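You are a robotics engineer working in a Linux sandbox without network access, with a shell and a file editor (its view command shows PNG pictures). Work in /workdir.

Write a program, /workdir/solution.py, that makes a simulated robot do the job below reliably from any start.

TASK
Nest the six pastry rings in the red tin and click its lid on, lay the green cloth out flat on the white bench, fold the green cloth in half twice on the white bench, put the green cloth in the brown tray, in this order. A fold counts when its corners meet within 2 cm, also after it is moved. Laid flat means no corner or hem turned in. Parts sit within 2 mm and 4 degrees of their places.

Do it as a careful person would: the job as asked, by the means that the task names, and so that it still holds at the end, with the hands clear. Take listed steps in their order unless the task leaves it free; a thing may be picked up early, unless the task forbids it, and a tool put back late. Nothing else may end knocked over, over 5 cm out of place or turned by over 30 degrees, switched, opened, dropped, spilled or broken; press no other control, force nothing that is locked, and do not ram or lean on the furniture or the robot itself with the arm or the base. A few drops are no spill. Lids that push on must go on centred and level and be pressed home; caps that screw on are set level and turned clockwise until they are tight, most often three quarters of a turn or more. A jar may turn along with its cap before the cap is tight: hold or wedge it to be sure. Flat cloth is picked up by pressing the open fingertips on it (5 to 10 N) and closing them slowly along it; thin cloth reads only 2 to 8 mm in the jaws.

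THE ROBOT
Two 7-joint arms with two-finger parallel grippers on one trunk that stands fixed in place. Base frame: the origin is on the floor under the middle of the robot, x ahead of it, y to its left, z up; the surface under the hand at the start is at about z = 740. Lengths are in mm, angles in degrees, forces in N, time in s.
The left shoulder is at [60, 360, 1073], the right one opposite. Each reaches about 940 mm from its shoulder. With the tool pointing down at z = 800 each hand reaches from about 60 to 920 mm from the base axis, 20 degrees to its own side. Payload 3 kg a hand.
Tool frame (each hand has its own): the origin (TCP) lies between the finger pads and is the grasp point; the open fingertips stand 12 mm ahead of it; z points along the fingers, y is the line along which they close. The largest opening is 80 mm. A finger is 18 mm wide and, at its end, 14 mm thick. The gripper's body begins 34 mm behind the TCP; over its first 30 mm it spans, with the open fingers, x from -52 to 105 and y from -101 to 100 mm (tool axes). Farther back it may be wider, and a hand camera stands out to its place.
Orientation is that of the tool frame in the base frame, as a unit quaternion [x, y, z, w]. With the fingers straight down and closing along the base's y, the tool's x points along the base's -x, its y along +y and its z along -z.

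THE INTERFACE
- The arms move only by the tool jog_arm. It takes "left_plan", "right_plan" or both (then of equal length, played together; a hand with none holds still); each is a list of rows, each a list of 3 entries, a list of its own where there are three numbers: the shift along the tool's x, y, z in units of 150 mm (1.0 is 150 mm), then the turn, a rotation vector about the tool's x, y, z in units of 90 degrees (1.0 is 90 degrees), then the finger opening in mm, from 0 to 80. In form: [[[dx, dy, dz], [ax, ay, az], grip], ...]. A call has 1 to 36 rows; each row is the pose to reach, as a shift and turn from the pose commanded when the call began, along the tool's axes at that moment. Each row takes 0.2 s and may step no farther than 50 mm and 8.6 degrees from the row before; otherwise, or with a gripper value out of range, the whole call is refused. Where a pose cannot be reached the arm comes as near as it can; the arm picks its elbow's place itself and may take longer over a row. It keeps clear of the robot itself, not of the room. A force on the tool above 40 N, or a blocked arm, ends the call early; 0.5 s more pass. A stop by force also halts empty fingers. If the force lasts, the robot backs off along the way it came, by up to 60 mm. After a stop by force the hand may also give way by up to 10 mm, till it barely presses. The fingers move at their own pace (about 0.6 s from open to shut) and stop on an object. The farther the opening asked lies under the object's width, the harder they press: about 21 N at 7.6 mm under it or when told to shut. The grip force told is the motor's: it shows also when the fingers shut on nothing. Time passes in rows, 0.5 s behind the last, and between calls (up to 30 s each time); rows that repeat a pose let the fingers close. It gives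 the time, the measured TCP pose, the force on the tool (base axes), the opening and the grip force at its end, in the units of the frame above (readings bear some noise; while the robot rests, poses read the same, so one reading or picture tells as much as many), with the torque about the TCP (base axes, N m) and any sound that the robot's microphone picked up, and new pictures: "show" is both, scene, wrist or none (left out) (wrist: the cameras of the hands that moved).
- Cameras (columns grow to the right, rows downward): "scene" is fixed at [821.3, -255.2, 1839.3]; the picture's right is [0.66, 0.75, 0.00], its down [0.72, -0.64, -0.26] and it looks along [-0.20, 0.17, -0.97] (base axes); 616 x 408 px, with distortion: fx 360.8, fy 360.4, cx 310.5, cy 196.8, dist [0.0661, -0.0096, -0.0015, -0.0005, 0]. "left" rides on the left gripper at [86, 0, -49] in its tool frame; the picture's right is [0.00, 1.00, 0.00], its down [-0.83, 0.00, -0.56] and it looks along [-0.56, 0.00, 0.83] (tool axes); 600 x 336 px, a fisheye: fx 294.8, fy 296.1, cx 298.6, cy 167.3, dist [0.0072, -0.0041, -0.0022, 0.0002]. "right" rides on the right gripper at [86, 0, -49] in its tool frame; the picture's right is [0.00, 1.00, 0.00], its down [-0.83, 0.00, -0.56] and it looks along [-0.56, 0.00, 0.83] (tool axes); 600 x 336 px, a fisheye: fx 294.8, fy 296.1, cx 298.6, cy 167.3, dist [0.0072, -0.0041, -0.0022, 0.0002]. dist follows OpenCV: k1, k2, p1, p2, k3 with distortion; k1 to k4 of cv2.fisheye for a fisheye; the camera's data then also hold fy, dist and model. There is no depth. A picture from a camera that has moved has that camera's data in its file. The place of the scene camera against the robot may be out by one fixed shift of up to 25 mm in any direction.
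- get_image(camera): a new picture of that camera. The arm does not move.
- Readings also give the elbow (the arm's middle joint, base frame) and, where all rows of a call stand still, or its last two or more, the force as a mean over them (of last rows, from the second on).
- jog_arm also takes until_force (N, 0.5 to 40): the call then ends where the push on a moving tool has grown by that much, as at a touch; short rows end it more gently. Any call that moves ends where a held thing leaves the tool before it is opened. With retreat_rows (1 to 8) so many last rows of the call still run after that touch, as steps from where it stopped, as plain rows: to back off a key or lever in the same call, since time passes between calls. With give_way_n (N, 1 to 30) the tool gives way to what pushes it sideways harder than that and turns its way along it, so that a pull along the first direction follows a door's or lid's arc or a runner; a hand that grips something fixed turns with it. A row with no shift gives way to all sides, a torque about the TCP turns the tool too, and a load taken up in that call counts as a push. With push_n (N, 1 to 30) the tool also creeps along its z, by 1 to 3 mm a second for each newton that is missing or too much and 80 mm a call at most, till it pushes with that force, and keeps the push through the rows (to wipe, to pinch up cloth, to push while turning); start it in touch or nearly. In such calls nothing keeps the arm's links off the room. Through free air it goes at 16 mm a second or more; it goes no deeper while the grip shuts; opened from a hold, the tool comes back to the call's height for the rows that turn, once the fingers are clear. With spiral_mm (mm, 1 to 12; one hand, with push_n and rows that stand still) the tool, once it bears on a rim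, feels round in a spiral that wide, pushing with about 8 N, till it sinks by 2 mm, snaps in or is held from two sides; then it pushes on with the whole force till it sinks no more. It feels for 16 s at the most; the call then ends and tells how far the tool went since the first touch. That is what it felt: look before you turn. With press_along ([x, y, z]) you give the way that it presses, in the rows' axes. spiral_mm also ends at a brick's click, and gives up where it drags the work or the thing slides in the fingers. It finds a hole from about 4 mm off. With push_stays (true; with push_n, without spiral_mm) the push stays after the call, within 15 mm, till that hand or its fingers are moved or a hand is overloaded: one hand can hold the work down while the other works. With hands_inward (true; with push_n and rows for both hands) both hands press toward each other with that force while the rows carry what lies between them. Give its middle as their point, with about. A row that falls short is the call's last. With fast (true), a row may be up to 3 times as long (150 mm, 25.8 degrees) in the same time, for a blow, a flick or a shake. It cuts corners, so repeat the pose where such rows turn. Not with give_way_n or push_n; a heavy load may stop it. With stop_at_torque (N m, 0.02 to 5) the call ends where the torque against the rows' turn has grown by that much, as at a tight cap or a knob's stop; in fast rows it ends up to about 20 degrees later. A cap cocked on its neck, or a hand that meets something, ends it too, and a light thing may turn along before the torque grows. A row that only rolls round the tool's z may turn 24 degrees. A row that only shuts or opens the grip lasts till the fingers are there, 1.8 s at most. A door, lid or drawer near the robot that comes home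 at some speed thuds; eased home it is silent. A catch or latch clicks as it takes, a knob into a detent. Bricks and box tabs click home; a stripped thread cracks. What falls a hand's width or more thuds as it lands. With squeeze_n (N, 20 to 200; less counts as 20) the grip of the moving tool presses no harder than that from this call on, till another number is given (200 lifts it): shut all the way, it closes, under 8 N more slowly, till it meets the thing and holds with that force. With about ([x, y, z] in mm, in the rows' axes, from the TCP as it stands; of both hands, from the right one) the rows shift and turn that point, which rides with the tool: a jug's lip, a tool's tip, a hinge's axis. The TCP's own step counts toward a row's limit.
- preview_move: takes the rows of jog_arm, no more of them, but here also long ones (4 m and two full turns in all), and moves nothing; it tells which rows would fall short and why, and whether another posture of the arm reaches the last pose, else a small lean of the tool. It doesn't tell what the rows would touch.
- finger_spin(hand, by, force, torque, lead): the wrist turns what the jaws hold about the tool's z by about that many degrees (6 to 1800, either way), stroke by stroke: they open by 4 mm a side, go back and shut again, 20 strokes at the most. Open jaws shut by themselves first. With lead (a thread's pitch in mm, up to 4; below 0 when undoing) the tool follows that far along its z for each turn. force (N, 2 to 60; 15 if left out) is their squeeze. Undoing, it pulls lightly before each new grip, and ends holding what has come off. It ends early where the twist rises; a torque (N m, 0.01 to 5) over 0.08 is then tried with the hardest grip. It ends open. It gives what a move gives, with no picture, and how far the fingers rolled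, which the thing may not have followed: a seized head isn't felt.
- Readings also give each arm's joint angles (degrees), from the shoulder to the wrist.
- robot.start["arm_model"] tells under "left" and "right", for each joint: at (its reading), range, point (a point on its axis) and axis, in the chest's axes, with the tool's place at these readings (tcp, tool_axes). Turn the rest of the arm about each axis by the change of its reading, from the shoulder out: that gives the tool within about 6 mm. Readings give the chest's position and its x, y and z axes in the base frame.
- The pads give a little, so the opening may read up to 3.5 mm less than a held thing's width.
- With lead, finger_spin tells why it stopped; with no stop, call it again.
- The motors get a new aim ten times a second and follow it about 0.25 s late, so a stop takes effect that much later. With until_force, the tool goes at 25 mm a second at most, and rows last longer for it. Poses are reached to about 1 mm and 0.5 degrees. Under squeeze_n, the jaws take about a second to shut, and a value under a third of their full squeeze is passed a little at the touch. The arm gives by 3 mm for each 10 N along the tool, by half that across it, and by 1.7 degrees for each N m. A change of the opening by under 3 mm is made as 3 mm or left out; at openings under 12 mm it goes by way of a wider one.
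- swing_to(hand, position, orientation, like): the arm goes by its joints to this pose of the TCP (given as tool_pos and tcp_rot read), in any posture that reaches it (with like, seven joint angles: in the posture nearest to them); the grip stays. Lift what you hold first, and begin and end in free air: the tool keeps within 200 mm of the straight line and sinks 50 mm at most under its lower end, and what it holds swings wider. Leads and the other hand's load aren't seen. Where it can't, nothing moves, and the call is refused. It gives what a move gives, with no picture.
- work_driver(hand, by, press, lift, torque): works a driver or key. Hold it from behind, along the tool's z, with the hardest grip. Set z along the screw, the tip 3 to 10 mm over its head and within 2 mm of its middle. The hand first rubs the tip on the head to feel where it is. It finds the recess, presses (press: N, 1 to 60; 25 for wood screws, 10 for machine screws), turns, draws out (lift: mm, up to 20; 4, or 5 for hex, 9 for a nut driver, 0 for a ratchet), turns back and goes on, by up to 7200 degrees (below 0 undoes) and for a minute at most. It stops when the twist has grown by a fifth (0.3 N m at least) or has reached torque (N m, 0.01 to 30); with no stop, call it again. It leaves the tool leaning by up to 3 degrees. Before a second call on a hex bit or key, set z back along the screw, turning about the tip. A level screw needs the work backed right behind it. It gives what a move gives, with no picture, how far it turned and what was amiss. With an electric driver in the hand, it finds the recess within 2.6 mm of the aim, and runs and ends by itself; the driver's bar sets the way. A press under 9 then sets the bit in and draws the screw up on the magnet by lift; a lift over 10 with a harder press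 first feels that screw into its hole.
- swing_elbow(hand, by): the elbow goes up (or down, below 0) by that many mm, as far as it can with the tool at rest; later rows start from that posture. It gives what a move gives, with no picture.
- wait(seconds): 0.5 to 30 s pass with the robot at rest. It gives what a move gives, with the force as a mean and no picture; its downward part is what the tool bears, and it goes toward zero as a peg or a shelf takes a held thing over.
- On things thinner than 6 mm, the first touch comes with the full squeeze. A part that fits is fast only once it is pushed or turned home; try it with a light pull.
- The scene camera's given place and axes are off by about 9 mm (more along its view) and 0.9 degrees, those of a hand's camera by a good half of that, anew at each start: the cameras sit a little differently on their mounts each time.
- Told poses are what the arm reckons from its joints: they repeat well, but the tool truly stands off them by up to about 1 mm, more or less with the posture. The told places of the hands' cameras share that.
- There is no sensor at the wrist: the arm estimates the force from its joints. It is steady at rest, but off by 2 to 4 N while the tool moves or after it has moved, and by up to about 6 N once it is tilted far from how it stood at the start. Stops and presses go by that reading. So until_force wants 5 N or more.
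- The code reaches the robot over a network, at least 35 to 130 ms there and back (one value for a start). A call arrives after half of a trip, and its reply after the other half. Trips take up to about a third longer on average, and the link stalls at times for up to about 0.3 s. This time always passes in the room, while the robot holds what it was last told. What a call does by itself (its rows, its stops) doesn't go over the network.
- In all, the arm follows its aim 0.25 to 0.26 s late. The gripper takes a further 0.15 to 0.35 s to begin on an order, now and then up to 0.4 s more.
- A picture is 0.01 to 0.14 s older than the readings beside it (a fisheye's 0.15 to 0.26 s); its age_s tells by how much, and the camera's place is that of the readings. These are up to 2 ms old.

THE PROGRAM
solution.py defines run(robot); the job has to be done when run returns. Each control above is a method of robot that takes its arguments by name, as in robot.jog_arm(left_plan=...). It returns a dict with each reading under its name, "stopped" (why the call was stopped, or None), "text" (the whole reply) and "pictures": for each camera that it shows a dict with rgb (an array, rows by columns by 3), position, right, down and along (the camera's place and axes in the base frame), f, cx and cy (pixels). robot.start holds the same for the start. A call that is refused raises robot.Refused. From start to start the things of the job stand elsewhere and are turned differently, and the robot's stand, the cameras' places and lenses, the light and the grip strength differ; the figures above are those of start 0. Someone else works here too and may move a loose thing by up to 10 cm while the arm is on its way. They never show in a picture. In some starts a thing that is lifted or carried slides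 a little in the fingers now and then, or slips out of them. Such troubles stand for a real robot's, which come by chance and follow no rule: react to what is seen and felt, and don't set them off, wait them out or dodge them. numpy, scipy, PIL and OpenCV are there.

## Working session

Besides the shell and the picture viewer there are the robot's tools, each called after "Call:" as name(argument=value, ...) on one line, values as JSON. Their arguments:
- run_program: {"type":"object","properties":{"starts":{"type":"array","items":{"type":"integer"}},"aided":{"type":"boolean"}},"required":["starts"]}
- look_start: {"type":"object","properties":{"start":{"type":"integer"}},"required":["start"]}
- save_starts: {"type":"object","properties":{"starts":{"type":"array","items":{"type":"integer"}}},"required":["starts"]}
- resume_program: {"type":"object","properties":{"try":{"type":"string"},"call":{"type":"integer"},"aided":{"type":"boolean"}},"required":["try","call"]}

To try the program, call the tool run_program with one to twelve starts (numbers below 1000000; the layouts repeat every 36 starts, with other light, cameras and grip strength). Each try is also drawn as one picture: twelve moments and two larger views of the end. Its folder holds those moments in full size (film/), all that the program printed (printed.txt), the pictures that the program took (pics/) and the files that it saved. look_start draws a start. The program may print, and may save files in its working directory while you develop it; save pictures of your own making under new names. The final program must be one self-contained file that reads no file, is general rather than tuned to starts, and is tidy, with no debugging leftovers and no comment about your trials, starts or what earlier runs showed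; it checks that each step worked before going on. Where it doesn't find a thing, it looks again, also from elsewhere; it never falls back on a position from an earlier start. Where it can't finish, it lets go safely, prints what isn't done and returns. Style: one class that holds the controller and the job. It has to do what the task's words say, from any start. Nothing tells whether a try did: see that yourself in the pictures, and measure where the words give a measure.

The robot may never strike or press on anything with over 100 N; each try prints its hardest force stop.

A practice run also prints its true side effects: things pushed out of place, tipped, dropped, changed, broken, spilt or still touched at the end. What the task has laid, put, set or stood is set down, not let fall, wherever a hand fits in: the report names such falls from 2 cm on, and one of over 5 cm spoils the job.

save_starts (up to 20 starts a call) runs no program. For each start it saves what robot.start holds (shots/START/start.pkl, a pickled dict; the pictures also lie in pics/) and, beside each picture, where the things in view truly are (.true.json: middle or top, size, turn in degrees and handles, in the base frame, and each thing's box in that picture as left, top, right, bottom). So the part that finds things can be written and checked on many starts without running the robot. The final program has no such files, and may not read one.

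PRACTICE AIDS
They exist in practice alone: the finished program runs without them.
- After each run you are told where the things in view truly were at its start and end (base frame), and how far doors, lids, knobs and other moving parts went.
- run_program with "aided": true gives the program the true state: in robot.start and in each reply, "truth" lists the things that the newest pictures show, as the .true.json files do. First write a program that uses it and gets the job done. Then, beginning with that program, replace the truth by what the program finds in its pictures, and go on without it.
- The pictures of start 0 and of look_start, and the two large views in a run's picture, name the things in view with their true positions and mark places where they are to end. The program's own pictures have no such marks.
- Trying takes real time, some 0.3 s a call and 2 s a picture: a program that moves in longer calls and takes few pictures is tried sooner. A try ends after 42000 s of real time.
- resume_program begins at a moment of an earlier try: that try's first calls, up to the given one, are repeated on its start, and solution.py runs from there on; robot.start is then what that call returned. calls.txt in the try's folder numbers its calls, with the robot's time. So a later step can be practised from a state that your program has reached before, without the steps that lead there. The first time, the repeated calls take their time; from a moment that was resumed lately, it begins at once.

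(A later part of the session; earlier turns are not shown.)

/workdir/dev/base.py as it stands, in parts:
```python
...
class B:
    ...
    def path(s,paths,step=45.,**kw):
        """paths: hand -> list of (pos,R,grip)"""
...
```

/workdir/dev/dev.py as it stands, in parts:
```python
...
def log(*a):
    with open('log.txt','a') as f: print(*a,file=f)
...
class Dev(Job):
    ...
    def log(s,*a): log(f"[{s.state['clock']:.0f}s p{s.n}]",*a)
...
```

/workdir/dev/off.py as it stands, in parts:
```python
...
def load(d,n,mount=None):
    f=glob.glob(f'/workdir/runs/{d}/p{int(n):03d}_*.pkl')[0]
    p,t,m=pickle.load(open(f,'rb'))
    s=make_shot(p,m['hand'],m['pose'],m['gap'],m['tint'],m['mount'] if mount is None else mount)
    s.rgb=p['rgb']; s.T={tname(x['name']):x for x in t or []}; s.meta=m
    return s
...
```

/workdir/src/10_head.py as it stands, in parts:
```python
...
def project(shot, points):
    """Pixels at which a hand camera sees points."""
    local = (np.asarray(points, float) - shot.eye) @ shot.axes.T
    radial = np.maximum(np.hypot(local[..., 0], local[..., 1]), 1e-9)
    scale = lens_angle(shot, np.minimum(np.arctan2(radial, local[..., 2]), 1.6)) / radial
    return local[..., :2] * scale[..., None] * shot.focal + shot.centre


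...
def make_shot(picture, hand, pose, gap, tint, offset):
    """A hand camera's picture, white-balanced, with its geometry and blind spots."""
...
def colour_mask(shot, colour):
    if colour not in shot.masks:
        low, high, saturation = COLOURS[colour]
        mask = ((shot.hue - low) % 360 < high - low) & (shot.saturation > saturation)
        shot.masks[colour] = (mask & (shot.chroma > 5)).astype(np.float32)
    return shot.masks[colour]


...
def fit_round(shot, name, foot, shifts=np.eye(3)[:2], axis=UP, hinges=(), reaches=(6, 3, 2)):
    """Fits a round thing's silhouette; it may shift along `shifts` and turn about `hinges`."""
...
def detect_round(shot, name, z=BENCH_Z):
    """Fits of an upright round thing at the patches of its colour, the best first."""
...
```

```bash
cd /workdir && cat src/40_rings.py
```

```text
    # ------------------------------------------------------------ finding the tin and its rings

    def survey(self, names):
        """Looks over the bench until these things are found; returns the pictures."""
        views = [((420, 280), 380, 0), ((700, 280), 380, 0), ((560, 130), 330, -85),
                 ((560, 420), 330, -85), ((800, 100), 260, 0), ((800, 430), 260, 0),
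                 ((330, 100), 260, 0), ((330, 430), 260, 0), ((560, -150), 330, -30)]
        self.park(RIGHT)
        shots, found = [], {name: [] for name in ROUND}
        for xy, height, yaw in views:
            shots.append(self.look_from(LEFT, self.view_pose(LEFT, np.array(xy), height, yaw)))
            for name in {*names, "lid"}:
                found[name] += [fit for fit in detect_round(shots[-1], name)
                                if fit.match > (0.5 if name == "tin" else 0.62)]
            found["tin"] = [fit for fit in found["tin"] if not any(
                np.linalg.norm(fit.foot - lid.foot) < 45 and lid.match > 0.7 for lid in found["lid"])]
            if all(found[name] for name in names) and len(shots) >= 2:
                break
        for name in names:
            if not found[name]:
                raise Failed(f"the {label(name)} is not found")
            self.places[name] = max(found[name], key=lambda fit: fit.match + sum(
                other.match * other.count for other in found[name]
                if np.linalg.norm(other.foot - fit.foot) < 20)).foot
        return shots

    def calibrate(self, shots):
        """Finds how the hand cameras sit on their mounts, from views of the rings all round."""
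        rings = np.array([self.places[name][:2] for name in RINGS])
        middle = (rings.mean(axis=0) + [560, 280]) / 2
        shots.append(self.look_from(LEFT, self.view_pose(LEFT, middle, 270, self.bearing(LEFT, middle) + 80)))
        near = min(rings[1:], key=lambda xy: np.linalg.norm(xy - [560, 280]))
        for twist in (85, -5, -95, -185):
            shots.append(self.look_from(LEFT, pose_at(near, 824, self.bearing(LEFT, near) + twist), z=824))
        shots.append(self.look_from(LEFT, self.view_pose(LEFT, middle, 270, self.bearing(LEFT, middle) - 175)))
        self.park(LEFT)
        near = min(rings, key=lambda xy: np.linalg.norm(xy - [480, -50]))
        for twist, xy, height in ((0, (middle + near) / 2, 330), (0, near, 150), (90, near, 150),
                                  (-80, near, 190)):
            shots.append(self.look_from(RIGHT, self.view_pose(RIGHT, xy, height, self.bearing(RIGHT, xy) + twist)))
        self.park(RIGHT)
        mounts, self.places = adjust_mounts(shots, self.places, self.mount)
        self.mount.update(mounts)
        green = sum(map_of(shot, colour_mask(shot, "cloth") * shot.visible, BENCH_Z + 25) for shot in shots[:2])
        green = cv2.morphologyEx((green > 0.5).astype(np.uint8), cv2.MORPH_OPEN, disc(9))
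        self.pile = to_bench(np.argwhere(green[::6, ::6])[:, ::-1] * 6)
        self.near_edge = bench_edge(shots[:2], rings.mean(axis=0), direction(180))[0]
        self.left_edge = bench_edge(shots[:2], rings.mean(axis=0), direction(90))[1]

    def locate(self, shot, name):
        """Updates a thing's place from a close picture; gives how far off it was, or None."""
        known = self.places[name]
        fit = fit_round(shot, name, known)
        if fit.match < 0.6 or np.linalg.norm(fit.foot - known) > 6:
            rival = {"tin": "lid", "lid": "tin"}.get(name)
            fits = [fit for fit in [fit] + detect_round(shot, name)
                    if fit.match >= 0.6 and np.linalg.norm(fit.foot - known) < 130
                    and (rival is None or np.linalg.norm(fit.foot - self.places[rival]) > 40)]
            if not fits:
                return None
            fit = max(fits, key=lambda fit: fit.match * fit.count)
        self.places[name] = fit.foot - (self.tin_bias * sight(shot, fit.foot) if name == "tin" else 0)
        return float(np.linalg.norm(self.places[name] - known))

    def look_at_tin(self):
        """Two close pictures of the tin from different sides; updates its place."""
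        for _ in range(4):
            hand = self.tin_hand()
            self.park(OTHER[hand])
            tin, here = self.places["tin"], self.pose(hand)
            views = [view for tilt in TILTS for twist in range(-180, 91, 15) for view in close_views(
                pose_at(tin, tin[2] + 36, self.bearing(hand, tin) + SIDE[hand] * twist, tilt))
                if self.slack(hand, view) > 5]
            sides = [heading(tin - view[:3] - tool_axes(view) @ CAMERA) for view in views]

            def effort(pair):
                a, b = (views[i] for i in pair)
                return (abs(a[3] - here[3]) / 2 + abs(a[3] - b[3]) + 4 * (a[4] + b[4])
                        + 5 * max(0, 88 - abs(wrap(sides[pair[0]] - sides[pair[1]]))))

            shots = []
            for index in min(np.ndindex(len(views), len(views)), key=effort):
                near = np.linalg.norm(self.pose(hand)[:2] - tin[:2]) < 130
                shots.append(self.look_from(hand, views[index], z=0 if near else 840))
                off = self.locate(shots[-1], "tin")
                if off is None:
                    self.find_again("tin")
                if off is None or off > 15:
                    break
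            else:
                fits = [fit_round(shot, "tin", self.places["tin"]).foot for shot in shots]
                self.places["tin"], bias = cross_bearings(shots, fits)
                self.tin_bias = float(np.clip((self.tin_bias + bias) / 2 if self.tin_bias else bias, -2, 2))
                return shots
        raise Failed("the tin is not where it was seen")

    def notice_moves(self, shot, skip):
        """Notes the other loose things that a picture shows elsewhere; tells whether any is."""
        moved = False
        for name in set(self.places) - {skip, "tin", *self.nested}:
            fits = [fit for fit in detect_round(shot, name) if fit.match > 0.8 and fit.count > 40]
            if fits and 12 < np.linalg.norm(fits[0].foot - self.places[name]) < 130:
                self.places[name], moved = fits[0].foot, True
        return moved

    # ------------------------------------------------------------ planning grasps

    def obstacles(self, skip):
        """Rows of x, y, radius and top of what stands on the bench."""
        rows = []
        for name, foot in self.places.items():
            if name not in skip and name not in self.nested:
                rows.append([*foot[:2], ROUND[name][1], BENCH_Z + (34 if name == "tin" else 31)])
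                if name == "lid":
                    rows.append([*foot[:2], KNOB / 2, BENCH_Z + KNOB_TOP])
        return np.reshape(rows, (-1, 4))

    def clearance(self, pose, opening, skip):
        """The least distance of the hand's parts from the things round about."""
        fingers = [[x, side * (opening / 2 + y), z] for x in (-9, 9) for side in (-1, 1)
                   for y, z in ((0, TIP), (14, TIP), (20, -4), (30, -18))]
        body = [[x, y, -34] for x in (-52, -20, 20, 60, 105) for y in range(-100, 101, 25)]
        points = pose[:3] + np.array(fingers + body) @ tool_axes(pose).T
        things = np.vstack([self.obstacles(skip),
                            np.c_[self.pile, np.tile([-8, BENCH_Z + 40], (len(self.pile), 1))]])
        level = np.linalg.norm(points[:, None, :2] - things[:, :2], axis=2) - things[:, 2]
        return float(np.maximum(level, 2 * (points[:, None, 2] - things[:, 3])).min(initial=100))

    def best_grasp(self, hand, name, foot, tilt):
        """The cost and pose of the best grasp, with this tilt, of a thing whose foot is there."""
        options = [(np.inf, None)]
        skip = (name, "tin") if foot[2] > BENCH_Z else (name,)
        for twist in range(-180, 91, 15):
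            yaw = self.bearing(hand, foot) + SIDE[hand] * twist
            pose = pose_at(foot, foot[2] + hold_height(name), yaw, tilt)
            slack = min(self.slack(hand, pose), self.slack(hand, shifted(pose, 60 * UP)),
                        self.slack(hand, self.close_view(hand, pose)))
            room = self.clearance(pose, width(name) + 12, skip) if slack > 0 else 0
            if room > 2:
                cost = abs(twist) / 30 + tilt / 3 + max(0, 16 - room) + max(0, 25 - slack) / 3
                options.append((cost, pose))
        return min(options, key=lambda option: option[0])

    def close_view(self, hand, grasp):
        """The close view of a grasp's place that is easier to reach."""
        return min(close_views(grasp),
                   key=lambda pose: abs(np.linalg.norm(pose[:2] - self.shoulder[hand][:2]) - 550))

    def seat(self, name):
        return self.places["tin"] + UP * (LID_SEAT if name == "lid" else TIN_FLOOR)

    def plan_transfer(self, name):
        """The hand and grasp for a thing, and where it goes: onto the tin or, failing that, nearer."""
        for target, hands in ((self.seat(name), [self.tin_hand()]), (self.free_spot(name), HANDS)):
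            plans = []
            for hand in hands:
                for tilt in TILTS:
                    pick, place = (self.best_grasp(hand, name, foot, tilt) for foot in (self.places[name], target))
                    plans.append(SimpleNamespace(cost=pick[0] + place[0], hand=hand, pick=pick[1],
                                                 place=place[1], final=target[2] > BENCH_Z))
            plan = min(plans, key=lambda plan: plan.cost)
            if np.isfinite(plan.cost):
                return plan
        raise Failed(f"no hand can grasp the {label(name)}")

    def tin_hand(self):
        """The left hand if it can work at the tin, else the right."""
        able = any(self.best_grasp(LEFT, "lid", self.seat("lid"), tilt)[1] is not None for tilt in TILTS)
        return LEFT if able else RIGHT

    def free_spot(self, name):
        """A place in easy reach of both hands that is as far from the things as can be."""
        things = np.vstack([self.obstacles((name,))[:, :2], self.pile])
        middle = np.mean([foot[:2] for foot in self.places.values()], axis=0)
        spots = [middle + [dx, dy] for dx in range(-100, 101, 20) for dy in range(-160, 121, 20)]

        def merit(xy):
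            reaches = [np.linalg.norm(xy - self.shoulder[hand][:2]) for hand in HANDS]
            return (min(np.linalg.norm(things - xy, axis=1).min(), 120) - abs(reaches[0] - 540) / 5
                    - max(0, reaches[1] - 760) / 3)

        return np.r_[max(spots, key=merit), BENCH_Z]

    # ------------------------------------------------------------ moving the rings and the lid

    def pick_up(self, name):
        """Takes a ring or the lid; gives the plan for it."""
        for _ in range(5):
            plan = self.plan_transfer(name)
            hand, pick = plan.hand, plan.pick
            self.park(OTHER[hand])
            self.grip[hand] = min(width(name) + 12, 80.0)
            shot = self.look_from(hand, self.close_view(hand, pick), z=840)
            off = self.locate(shot, name)
            if off is None:
                self.find_again(name)
            elif not self.notice_moves(shot, name) and off < 8:
                break
        else:
            raise Failed(f"the {label(name)} is not where it was seen")
        pick[:2] = self.places[name][:2]
        self.go(hand, shifted(pick, 45 * UP), shifted(pick, 22 * UP), speed=150)
        self.grasp(hand, name, pick, self.places[name])
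        return plan

    def grasp(self, hand, name, pose, foot):
        """Goes down to a pose and grips the thing whose foot is there."""
        if not self.go(hand, shifted(pose, -self.off_centre[hand] * tool_axes(pose)[:, 1]), until_force=8):
            raise Failed(f"the fingers met something on the way to the {label(name)}")
        self.fingers([hand], 0)
        if abs(self.gap(hand) - width(name) + 0.5) > 3.5:
            raise Failed(f"the grasp of the {label(name)} missed")
        pose = self.pose(hand)
        self.load[hand] = name
        self.hold = (foot - pose[:3]) @ tool_axes(pose)
        self.hold[1] = self.off_centre[hand]

    def carry(self, hand, goal):
        """Carries the held thing to a pose, no higher than the things on the way call for."""
        name, start = self.load[hand], self.pose(hand)
        route = self.route(hand, start, goal, goal[2])
        track = np.array([a[:2] + (b[:2] - a[:2]) * t for a, b in zip(route, route[1:])
                          for t in np.linspace(0, 1, 25)])
        things = np.vstack([self.obstacles((name,)),
                            np.c_[self.pile, np.tile([0, BENCH_Z + 70], (len(self.pile), 1))]])
        distance = np.linalg.norm(track[:, None] - things[:, :2], axis=2).min(axis=0) - things[:, 2]
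        top = things[distance < ROUND[name][1] + 15, 3].max(initial=BENCH_Z + 34)
        z = top + 9 + hold_height(name)
        if start[2] < z - 3:
            self.go(hand, raised(start, z), speed=120, dwell=1)
        if not self.state["stopped"]:
            self.travel(hand, goal, z, speed=170, dwell=3)
        if abs(self.gap(hand) - width(name) + 0.5) > 4 or self.state["stopped"]:
            raise Failed(f"the {label(name)} slipped")

    def held(self, shot, name):
        """The fit of the thing in the fingers."""
        axes = tool_axes(shot.pose)
        foot = shot.pose[:3] + axes @ self.hold
        fit = fit_round(shot, name, foot, reaches=(8, 4, 2))
        if fit.match > 0.75 and np.linalg.norm(fit.foot - foot) < 3:
            aside = (fit.foot - foot) @ axes[:, 1]
            self.off_centre[shot.hand] = self.hold[1] + 0.7 * aside
            fit.foot += (foot + aside * axes[:, 1] - fit.foot) / 2
            return fit
        return max((fit_round(shot, name, foot - UP * sunk, np.eye(3), hinges=[axes[:, 1]], reaches=(14, 6, 2))
                    for sunk in (0, 6)), key=lambda fit: fit.match)

    def aim(self, hand, place):
        """Brings the held thing over the tin; gives the pose at which it would sit in its seat."""
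        name = self.load[hand]
        for _ in range(5):
            place[:2] = self.places["tin"][:2]
            self.carry(hand, self.close_view(hand, place))
            shot = self.shoot(hand)
            fit = self.held(shot, name)
            if fit.match < 0.55 or fit.axis[2] < np.cos(np.radians(4.5)):
                raise Failed(f"the {label(name)} has shifted in the fingers")
            hide_round(shot, name, fit.foot, fit.axis)
            off = self.locate(shot, "tin")
            if off is None:
                raise Failed("the tin is not where it was seen")
            if off < 4:
                return np.r_[self.seat(name) + shot.pose[:3] - fit.foot, shot.pose[3:]]
        raise Failed(f"the {label(name)} could not be brought over the tin")

    def release(self, hand):
        self.fingers([hand], self.gap(hand) + 11)
        self.load[hand] = None
        self.go(hand, shifted(self.pose(hand), 40 * UP), speed=150)

    def set_down(self, hand, pose):
        """Sets the held thing on the bench."""
        name = self.load[hand]
        self.carry(hand, shifted(pose, 45 * UP))
        self.go(hand, shifted(pose, -6 * UP), until_force=6)
        self.places[name] = np.r_[pose[:2], BENCH_Z]
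        self.release(hand)

    def lower_into_seat(self, hand, seated):
        """Lowers the held thing from clear above the rings; tells whether it went all the way."""
        lid = self.load[hand] == "lid"
        above = shifted(seated, (30 if lid else 36) * UP)
        self.go(hand, raised(above, max(above[2], self.pose(hand)[2] - 5)), speed=150)
        self.settle(hand, above)
        if self.go(hand, shifted(seated, (14 if lid else 5) * UP), until_force=6):
            self.settle(hand, shifted(seated, (14 if lid else 5) * UP))
            self.go(hand, shifted(seated, -4 * UP), until_force=6)
        return self.pose(hand)[2] < seated[2] + (7 if lid else 3.5)

    def bring_to_tin(self, name):
        """Picks a thing up and lowers it into its seat; gives the hand, which still holds it."""
        plan = self.pick_up(name)
        if not plan.final:
            self.set_down(plan.hand, plan.place)
            plan = self.pick_up(name)
        if not (plan.final and self.lower_into_seat(plan.hand, self.aim(plan.hand, plan.place))):
            raise Failed(f"the {label(name)} did not go into its seat")
        return plan.hand

    def offset_in_tin(self, name):
        """How far a ring stands from the middle of the tin, or None if it is not seen there."""
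        shots, offsets = self.look_at_tin(), []
        for shot in shots:
            tin = fit_round(shot, "tin", self.places["tin"]).foot + TIN_FLOOR * UP
            fit = max((fit_round(shot, name, tin, reaches=reaches)
                       for reaches in ((3, 2), (8, 3, 2), (30, 8, 3, 2))), key=lambda fit: fit.match)
            if fit.match < 0.45:
                return None
            offsets.append(fit.foot - tin)
        offset, bias = cross_bearings(shots, offsets, self.places["tin"])
        return offset if abs(bias) < 4 else None

    def centre_ring(self, name):
        """Checks that the outermost ring stands in the middle of the tin, and shifts it if not."""
        for _ in range(4):
            offset = self.offset_in_tin(name)
            if offset is None or np.linalg.norm(offset) < 0.9:
                return
            hand, foot = self.tin_hand(), self.seat(name) + offset
            grasp = min((self.best_grasp(hand, name, foot, tilt) for tilt in TILTS), key=lambda option: option[0])[1]
            self.grip[hand] = min(width(name) + 12, 80.0)
            self.travel(hand, shifted(grasp, 22 * UP), z=0)
            self.grasp(hand, name, grasp, foot)
            pose = self.pose(hand)
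            grasp = shifted(pose, (self.seat(name) - pose[:3] - tool_axes(pose) @ self.hold) * [1, 1, 0])
            self.settle(hand, shifted(grasp, 2.5 * UP))
            self.go(hand, shifted(grasp, -3 * UP), until_force=6)
            self.release(hand)

    def nest_ring(self, name):
        if name not in self.nested:
            self.release(self.bring_to_tin(name))
            self.nested.append(name)
        self.centre_ring(name)

    def close_tin(self, name):
        self.snapped = False
        hand = self.bring_to_tin(name)
        for force in (20, 27, 30, 30):
            if not self.snapped:
                self.fingers([hand], *[0] * 8, push_n=force, press_along=(-UP @ tool_axes(self.pose(hand))).tolist())
        if not self.snapped:
            raise Failed("the lid did not click")
        self.release(hand)
        self.nested.append(name)

    # ------------------------------------------------------------ mishaps with the rings and the lid

    def put_aside(self, hand):
        """Frees a hand: what it holds is set down on a free spot."""
        name = self.load[hand]
        if name is not None and name not in self.nested and self.gap(hand) > width(name) - 5:
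            pose = self.pose(hand)
            spot = self.free_spot(name)
            yaw = pose[3] + self.bearing(hand, spot) - self.bearing(hand, pose)
            try:
                self.set_down(hand, pose_at(spot, BENCH_Z + hold_height(name), yaw, *pose[4:]))
            except Failed:
                pass
        if self.load[hand] is not None:
            if name not in self.nested:
                self.places[name] = np.r_[self.pose(hand)[:2], BENCH_Z]
            self.release(hand)

    def find_again(self, name):
        """Finds a thing that was dropped or moved; stands it up if it has fallen on its side."""
        hand = self.tin_hand()
        self.park(OTHER[hand])
        for height, yaw in ((260, 0), (200, -80), (360, 60)):
            xy = self.places[name][:2]
            shot = self.look_from(hand, self.view_pose(hand, xy, height, self.bearing(hand, xy) + SIDE[hand] * yaw))
            self.notice_moves(shot, name)
            fits = [fit for fit in detect_round(shot, name) if fit.match > 0.65 and (
                name != "tin" or "lid" in self.nested or np.linalg.norm(fit.foot - self.places["lid"]) > 45)]
            lying = detect_lying(shot, name) if name in RINGS else None
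            if lying is not None and not (fits and fits[0].match > lying.match):
                return self.stand_up(hand, name, lying)
            if fits:
                self.places[name] = fits[0].foot
                return None
        return self.survey([name])

    def stand_up(self, hand, name, fit):
        """Takes a ring that lies on its side and tips it onto its end."""
        radius, middle = ROUND[name][1], fit.foot + 15 * fit.axis
        yaw = self.bearing(hand, middle) + wrap(heading(fit.axis) - self.bearing(hand, middle), 180)
        self.grip[hand] = min(width(name) + 16, 80.0)
        shot = self.look_from(hand, pose_at(middle, middle[2] + 75, yaw))
        fit = detect_lying(shot, name)
        if fit is None:
            raise Failed(f"the {label(name)} has rolled away")
        middle = fit.foot + 15 * fit.axis
        self.places[name] = np.r_[middle[:2], BENCH_Z]
        pick = pose_at(middle, max(middle[2], BENCH_Z + 16), yaw + wrap(heading(fit.axis) - yaw, 180), -12)
        self.go(hand, shifted(pick, 60 * UP), shifted(pick, (radius + 16) * UP), speed=150)
        self.grasp(hand, name, pick, middle)
        spot = self.free_spot(name)
        place = pose_at(spot, BENCH_Z + 18 + radius / 2, self.bearing(hand, spot), 47)
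        self.carry(hand, shifted(place, 50 * UP))
        self.go(hand, shifted(place, -8 * UP), until_force=6)
        self.places[name] = spot
        self.release(hand)

    def take_stock(self, name):
        """After a mishap with a thing: sees to the rings in the tin, and finds the thing."""
        if name in RINGS and name not in self.nested and self.offset_in_tin(name) is not None:
            self.nested.append(name)
        if name not in self.nested:
            if self.nested:
                self.centre_ring(self.nested[-1])
            self.find_again(name)

    def fill_tin(self):
        self.calibrate(self.survey(list(ROUND)))
        self.look_at_tin()
        for name in (*RINGS, "lid"):
            for attempt in range(6):
                try:
                    if attempt:
                        self.take_stock(name)
                    (self.close_tin if name == "lid" else self.nest_ring)(name)
                    break
                except Failed:
                    for hand in HANDS:
                        self.put_aside(hand)
                    if attempt == 5:
                        raise
```

```bash
cd /workdir && python3 - <<'E'
import re,glob,numpy as np
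rows=[]
for f in glob.glob('runs/07[36]_*/log.txt'):
    L=open(f).read().split('\n')
    for i,l in enumerate(L):
        if '] pinch ' in l:
            for m in re.finditer(r'(left|right) \[([^\]]*)\] Fz (-?\d+) gap ([\d.]+)',l):
                p=[float(v) for v in m[2].split()]
                rows.append((p[2],p[4],int(m[3]),float(m[4]),'stopped' in L[i-1]))
r=np.array(rows)
ok=r[(r[:,4]==0)&(abs(r[:,1])<2)]
for lo,hi in((-1,1.3),(1.3,3.3),(3.3,30)):
    q=ok[(ok[:,3]>lo)&(ok[:,3]<=hi)]
    print(lo,hi,len(q),np.histogram(q[:,0],[751,752,752.5,753,753.5,754,754.5,755,756,758,770])[0])
print(r[r[:,4]==1][:,[0,3]].tolist())
E
cat > /tmp/t65.py <<'E'
import sys,pickle,numpy as np,cv2
sys.path.insert(0,'/workdir')
exec(open('/workdir/src/10_head.py').read().split('class Job')[0])
import glob
ims=[]
for f in sorted(glob.glob('/workdir/runs/076_start65/p00*.pkl')):
    pic,truth,d=pickle.load(open(f,'rb'))
    shot=make_shot(pic,d['hand'],d['pose'],d['gap'],d['tint'],d['mount'])
    foot=np.array([688,227,740.]); px=project(shot,foot)
    fit=fit_round(shot,'tin',foot,reaches=(12,4,2))
    print(f[-13:],px.round(),round(fit.match,2),fit.count,fit.foot.round(),[ (x.foot.round()[:2].tolist(),round(x.match,2)) for x in detect_round(shot,'tin')],[ (x.foot.round()[:2].tolist(),round(x.match,2)) for x in detect_round(shot,'lid')])
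    if 40<px[0]<560 and 40<px[1]<296:
        a=px.astype(int); c=np.ascontiguousarray(pic['rgb'][a[1]-40:a[1]+40,a[0]-40:a[0]+40,::-1]); m=colour_mask(shot,'red')[a[1]-40:a[1]+40,a[0]-40:a[0]+40]
        ims.append(np.vstack([cv2.resize(c,(240,240)),cv2.resize(np.dstack([m*255]*3).astype(np.uint8),(240,240))]))
cv2.imwrite('/workdir/view/a.png',np.hstack(ims))
E
python3 /tmp/t65.py
```

```text
-1 1.3 25 [ 0  0  0  0  7 10  1  7  0  0]
1.3 3.3 224 [ 1  5  0  9 69 98 24 16  2  0]
3.3 30 125 [ 0 10  0  4 16 21 24 25 21  4]
[[752.7, 2.8], [752.4, 30.0], [754.3, 28.1], [755.4, 7.0], [754.3, 8.1], [753.5, 52.9], [752.2, 37.3], [752.2, 22.4], [752.2, 22.1], [753.8, 8.2], [752.4, 37.6], [752.4, 19.8], [752.5, 30.7], [752.4, 3.0], [754.3, 2.6], [754.1, 15.5], [752.4, 15.2], [752.3, 14.3], [754.5, 13.7], [756.9, 12.3], [755.6, 7.4], [754.1, 35.0], [754.1, 2.2]]
p001_left.pkl [262. 326.] 0.86 30 [690. 229. 740.] [([691.0, 229.0], 0.91), ([701.0, 425.0], 0.62)] [([692.0, 228.0], 0.7), ([701.0, 425.0], 0.62)]
p002_left.pkl [257. 137.] 0.0 0 [688. 227. 740.] [] [([698.0, 425.0], 1.0)]
p003_left.pkl [412.  76.] 0.85 29 [693. 232. 740.] [([693.0, 232.0], 0.85)] []
p004_left.pkl [384. 306.] 0.79 19 [690. 225. 740.] [([690.0, 225.0], 0.79)] [([703.0, 422.0], 1.0), ([693.0, 224.0], 0.69)]
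p005_left.pkl [434.  40.] 0.96 24 [686. 232. 740.] [([686.0, 232.0], 0.96)] [([696.0, 432.0], 1.0)]
p006_left.pkl [95. 44.] 0.94 33 [685. 228. 740.] [([685.0, 228.0], 0.97)] [([696.0, 423.0], 1.0), ([685.0, 227.0], 0.45)]
p007_left.pkl [392. 418.] 0.0 0 [688. 227. 740.] [] []
p008_left.pkl [154. 407.] 0.0 0 [688. 227. 740.] [] []
p009_left.pkl [556. 103.] 0.81 29 [690. 238. 740.] [([690.0, 238.0], 0.83)] []
```

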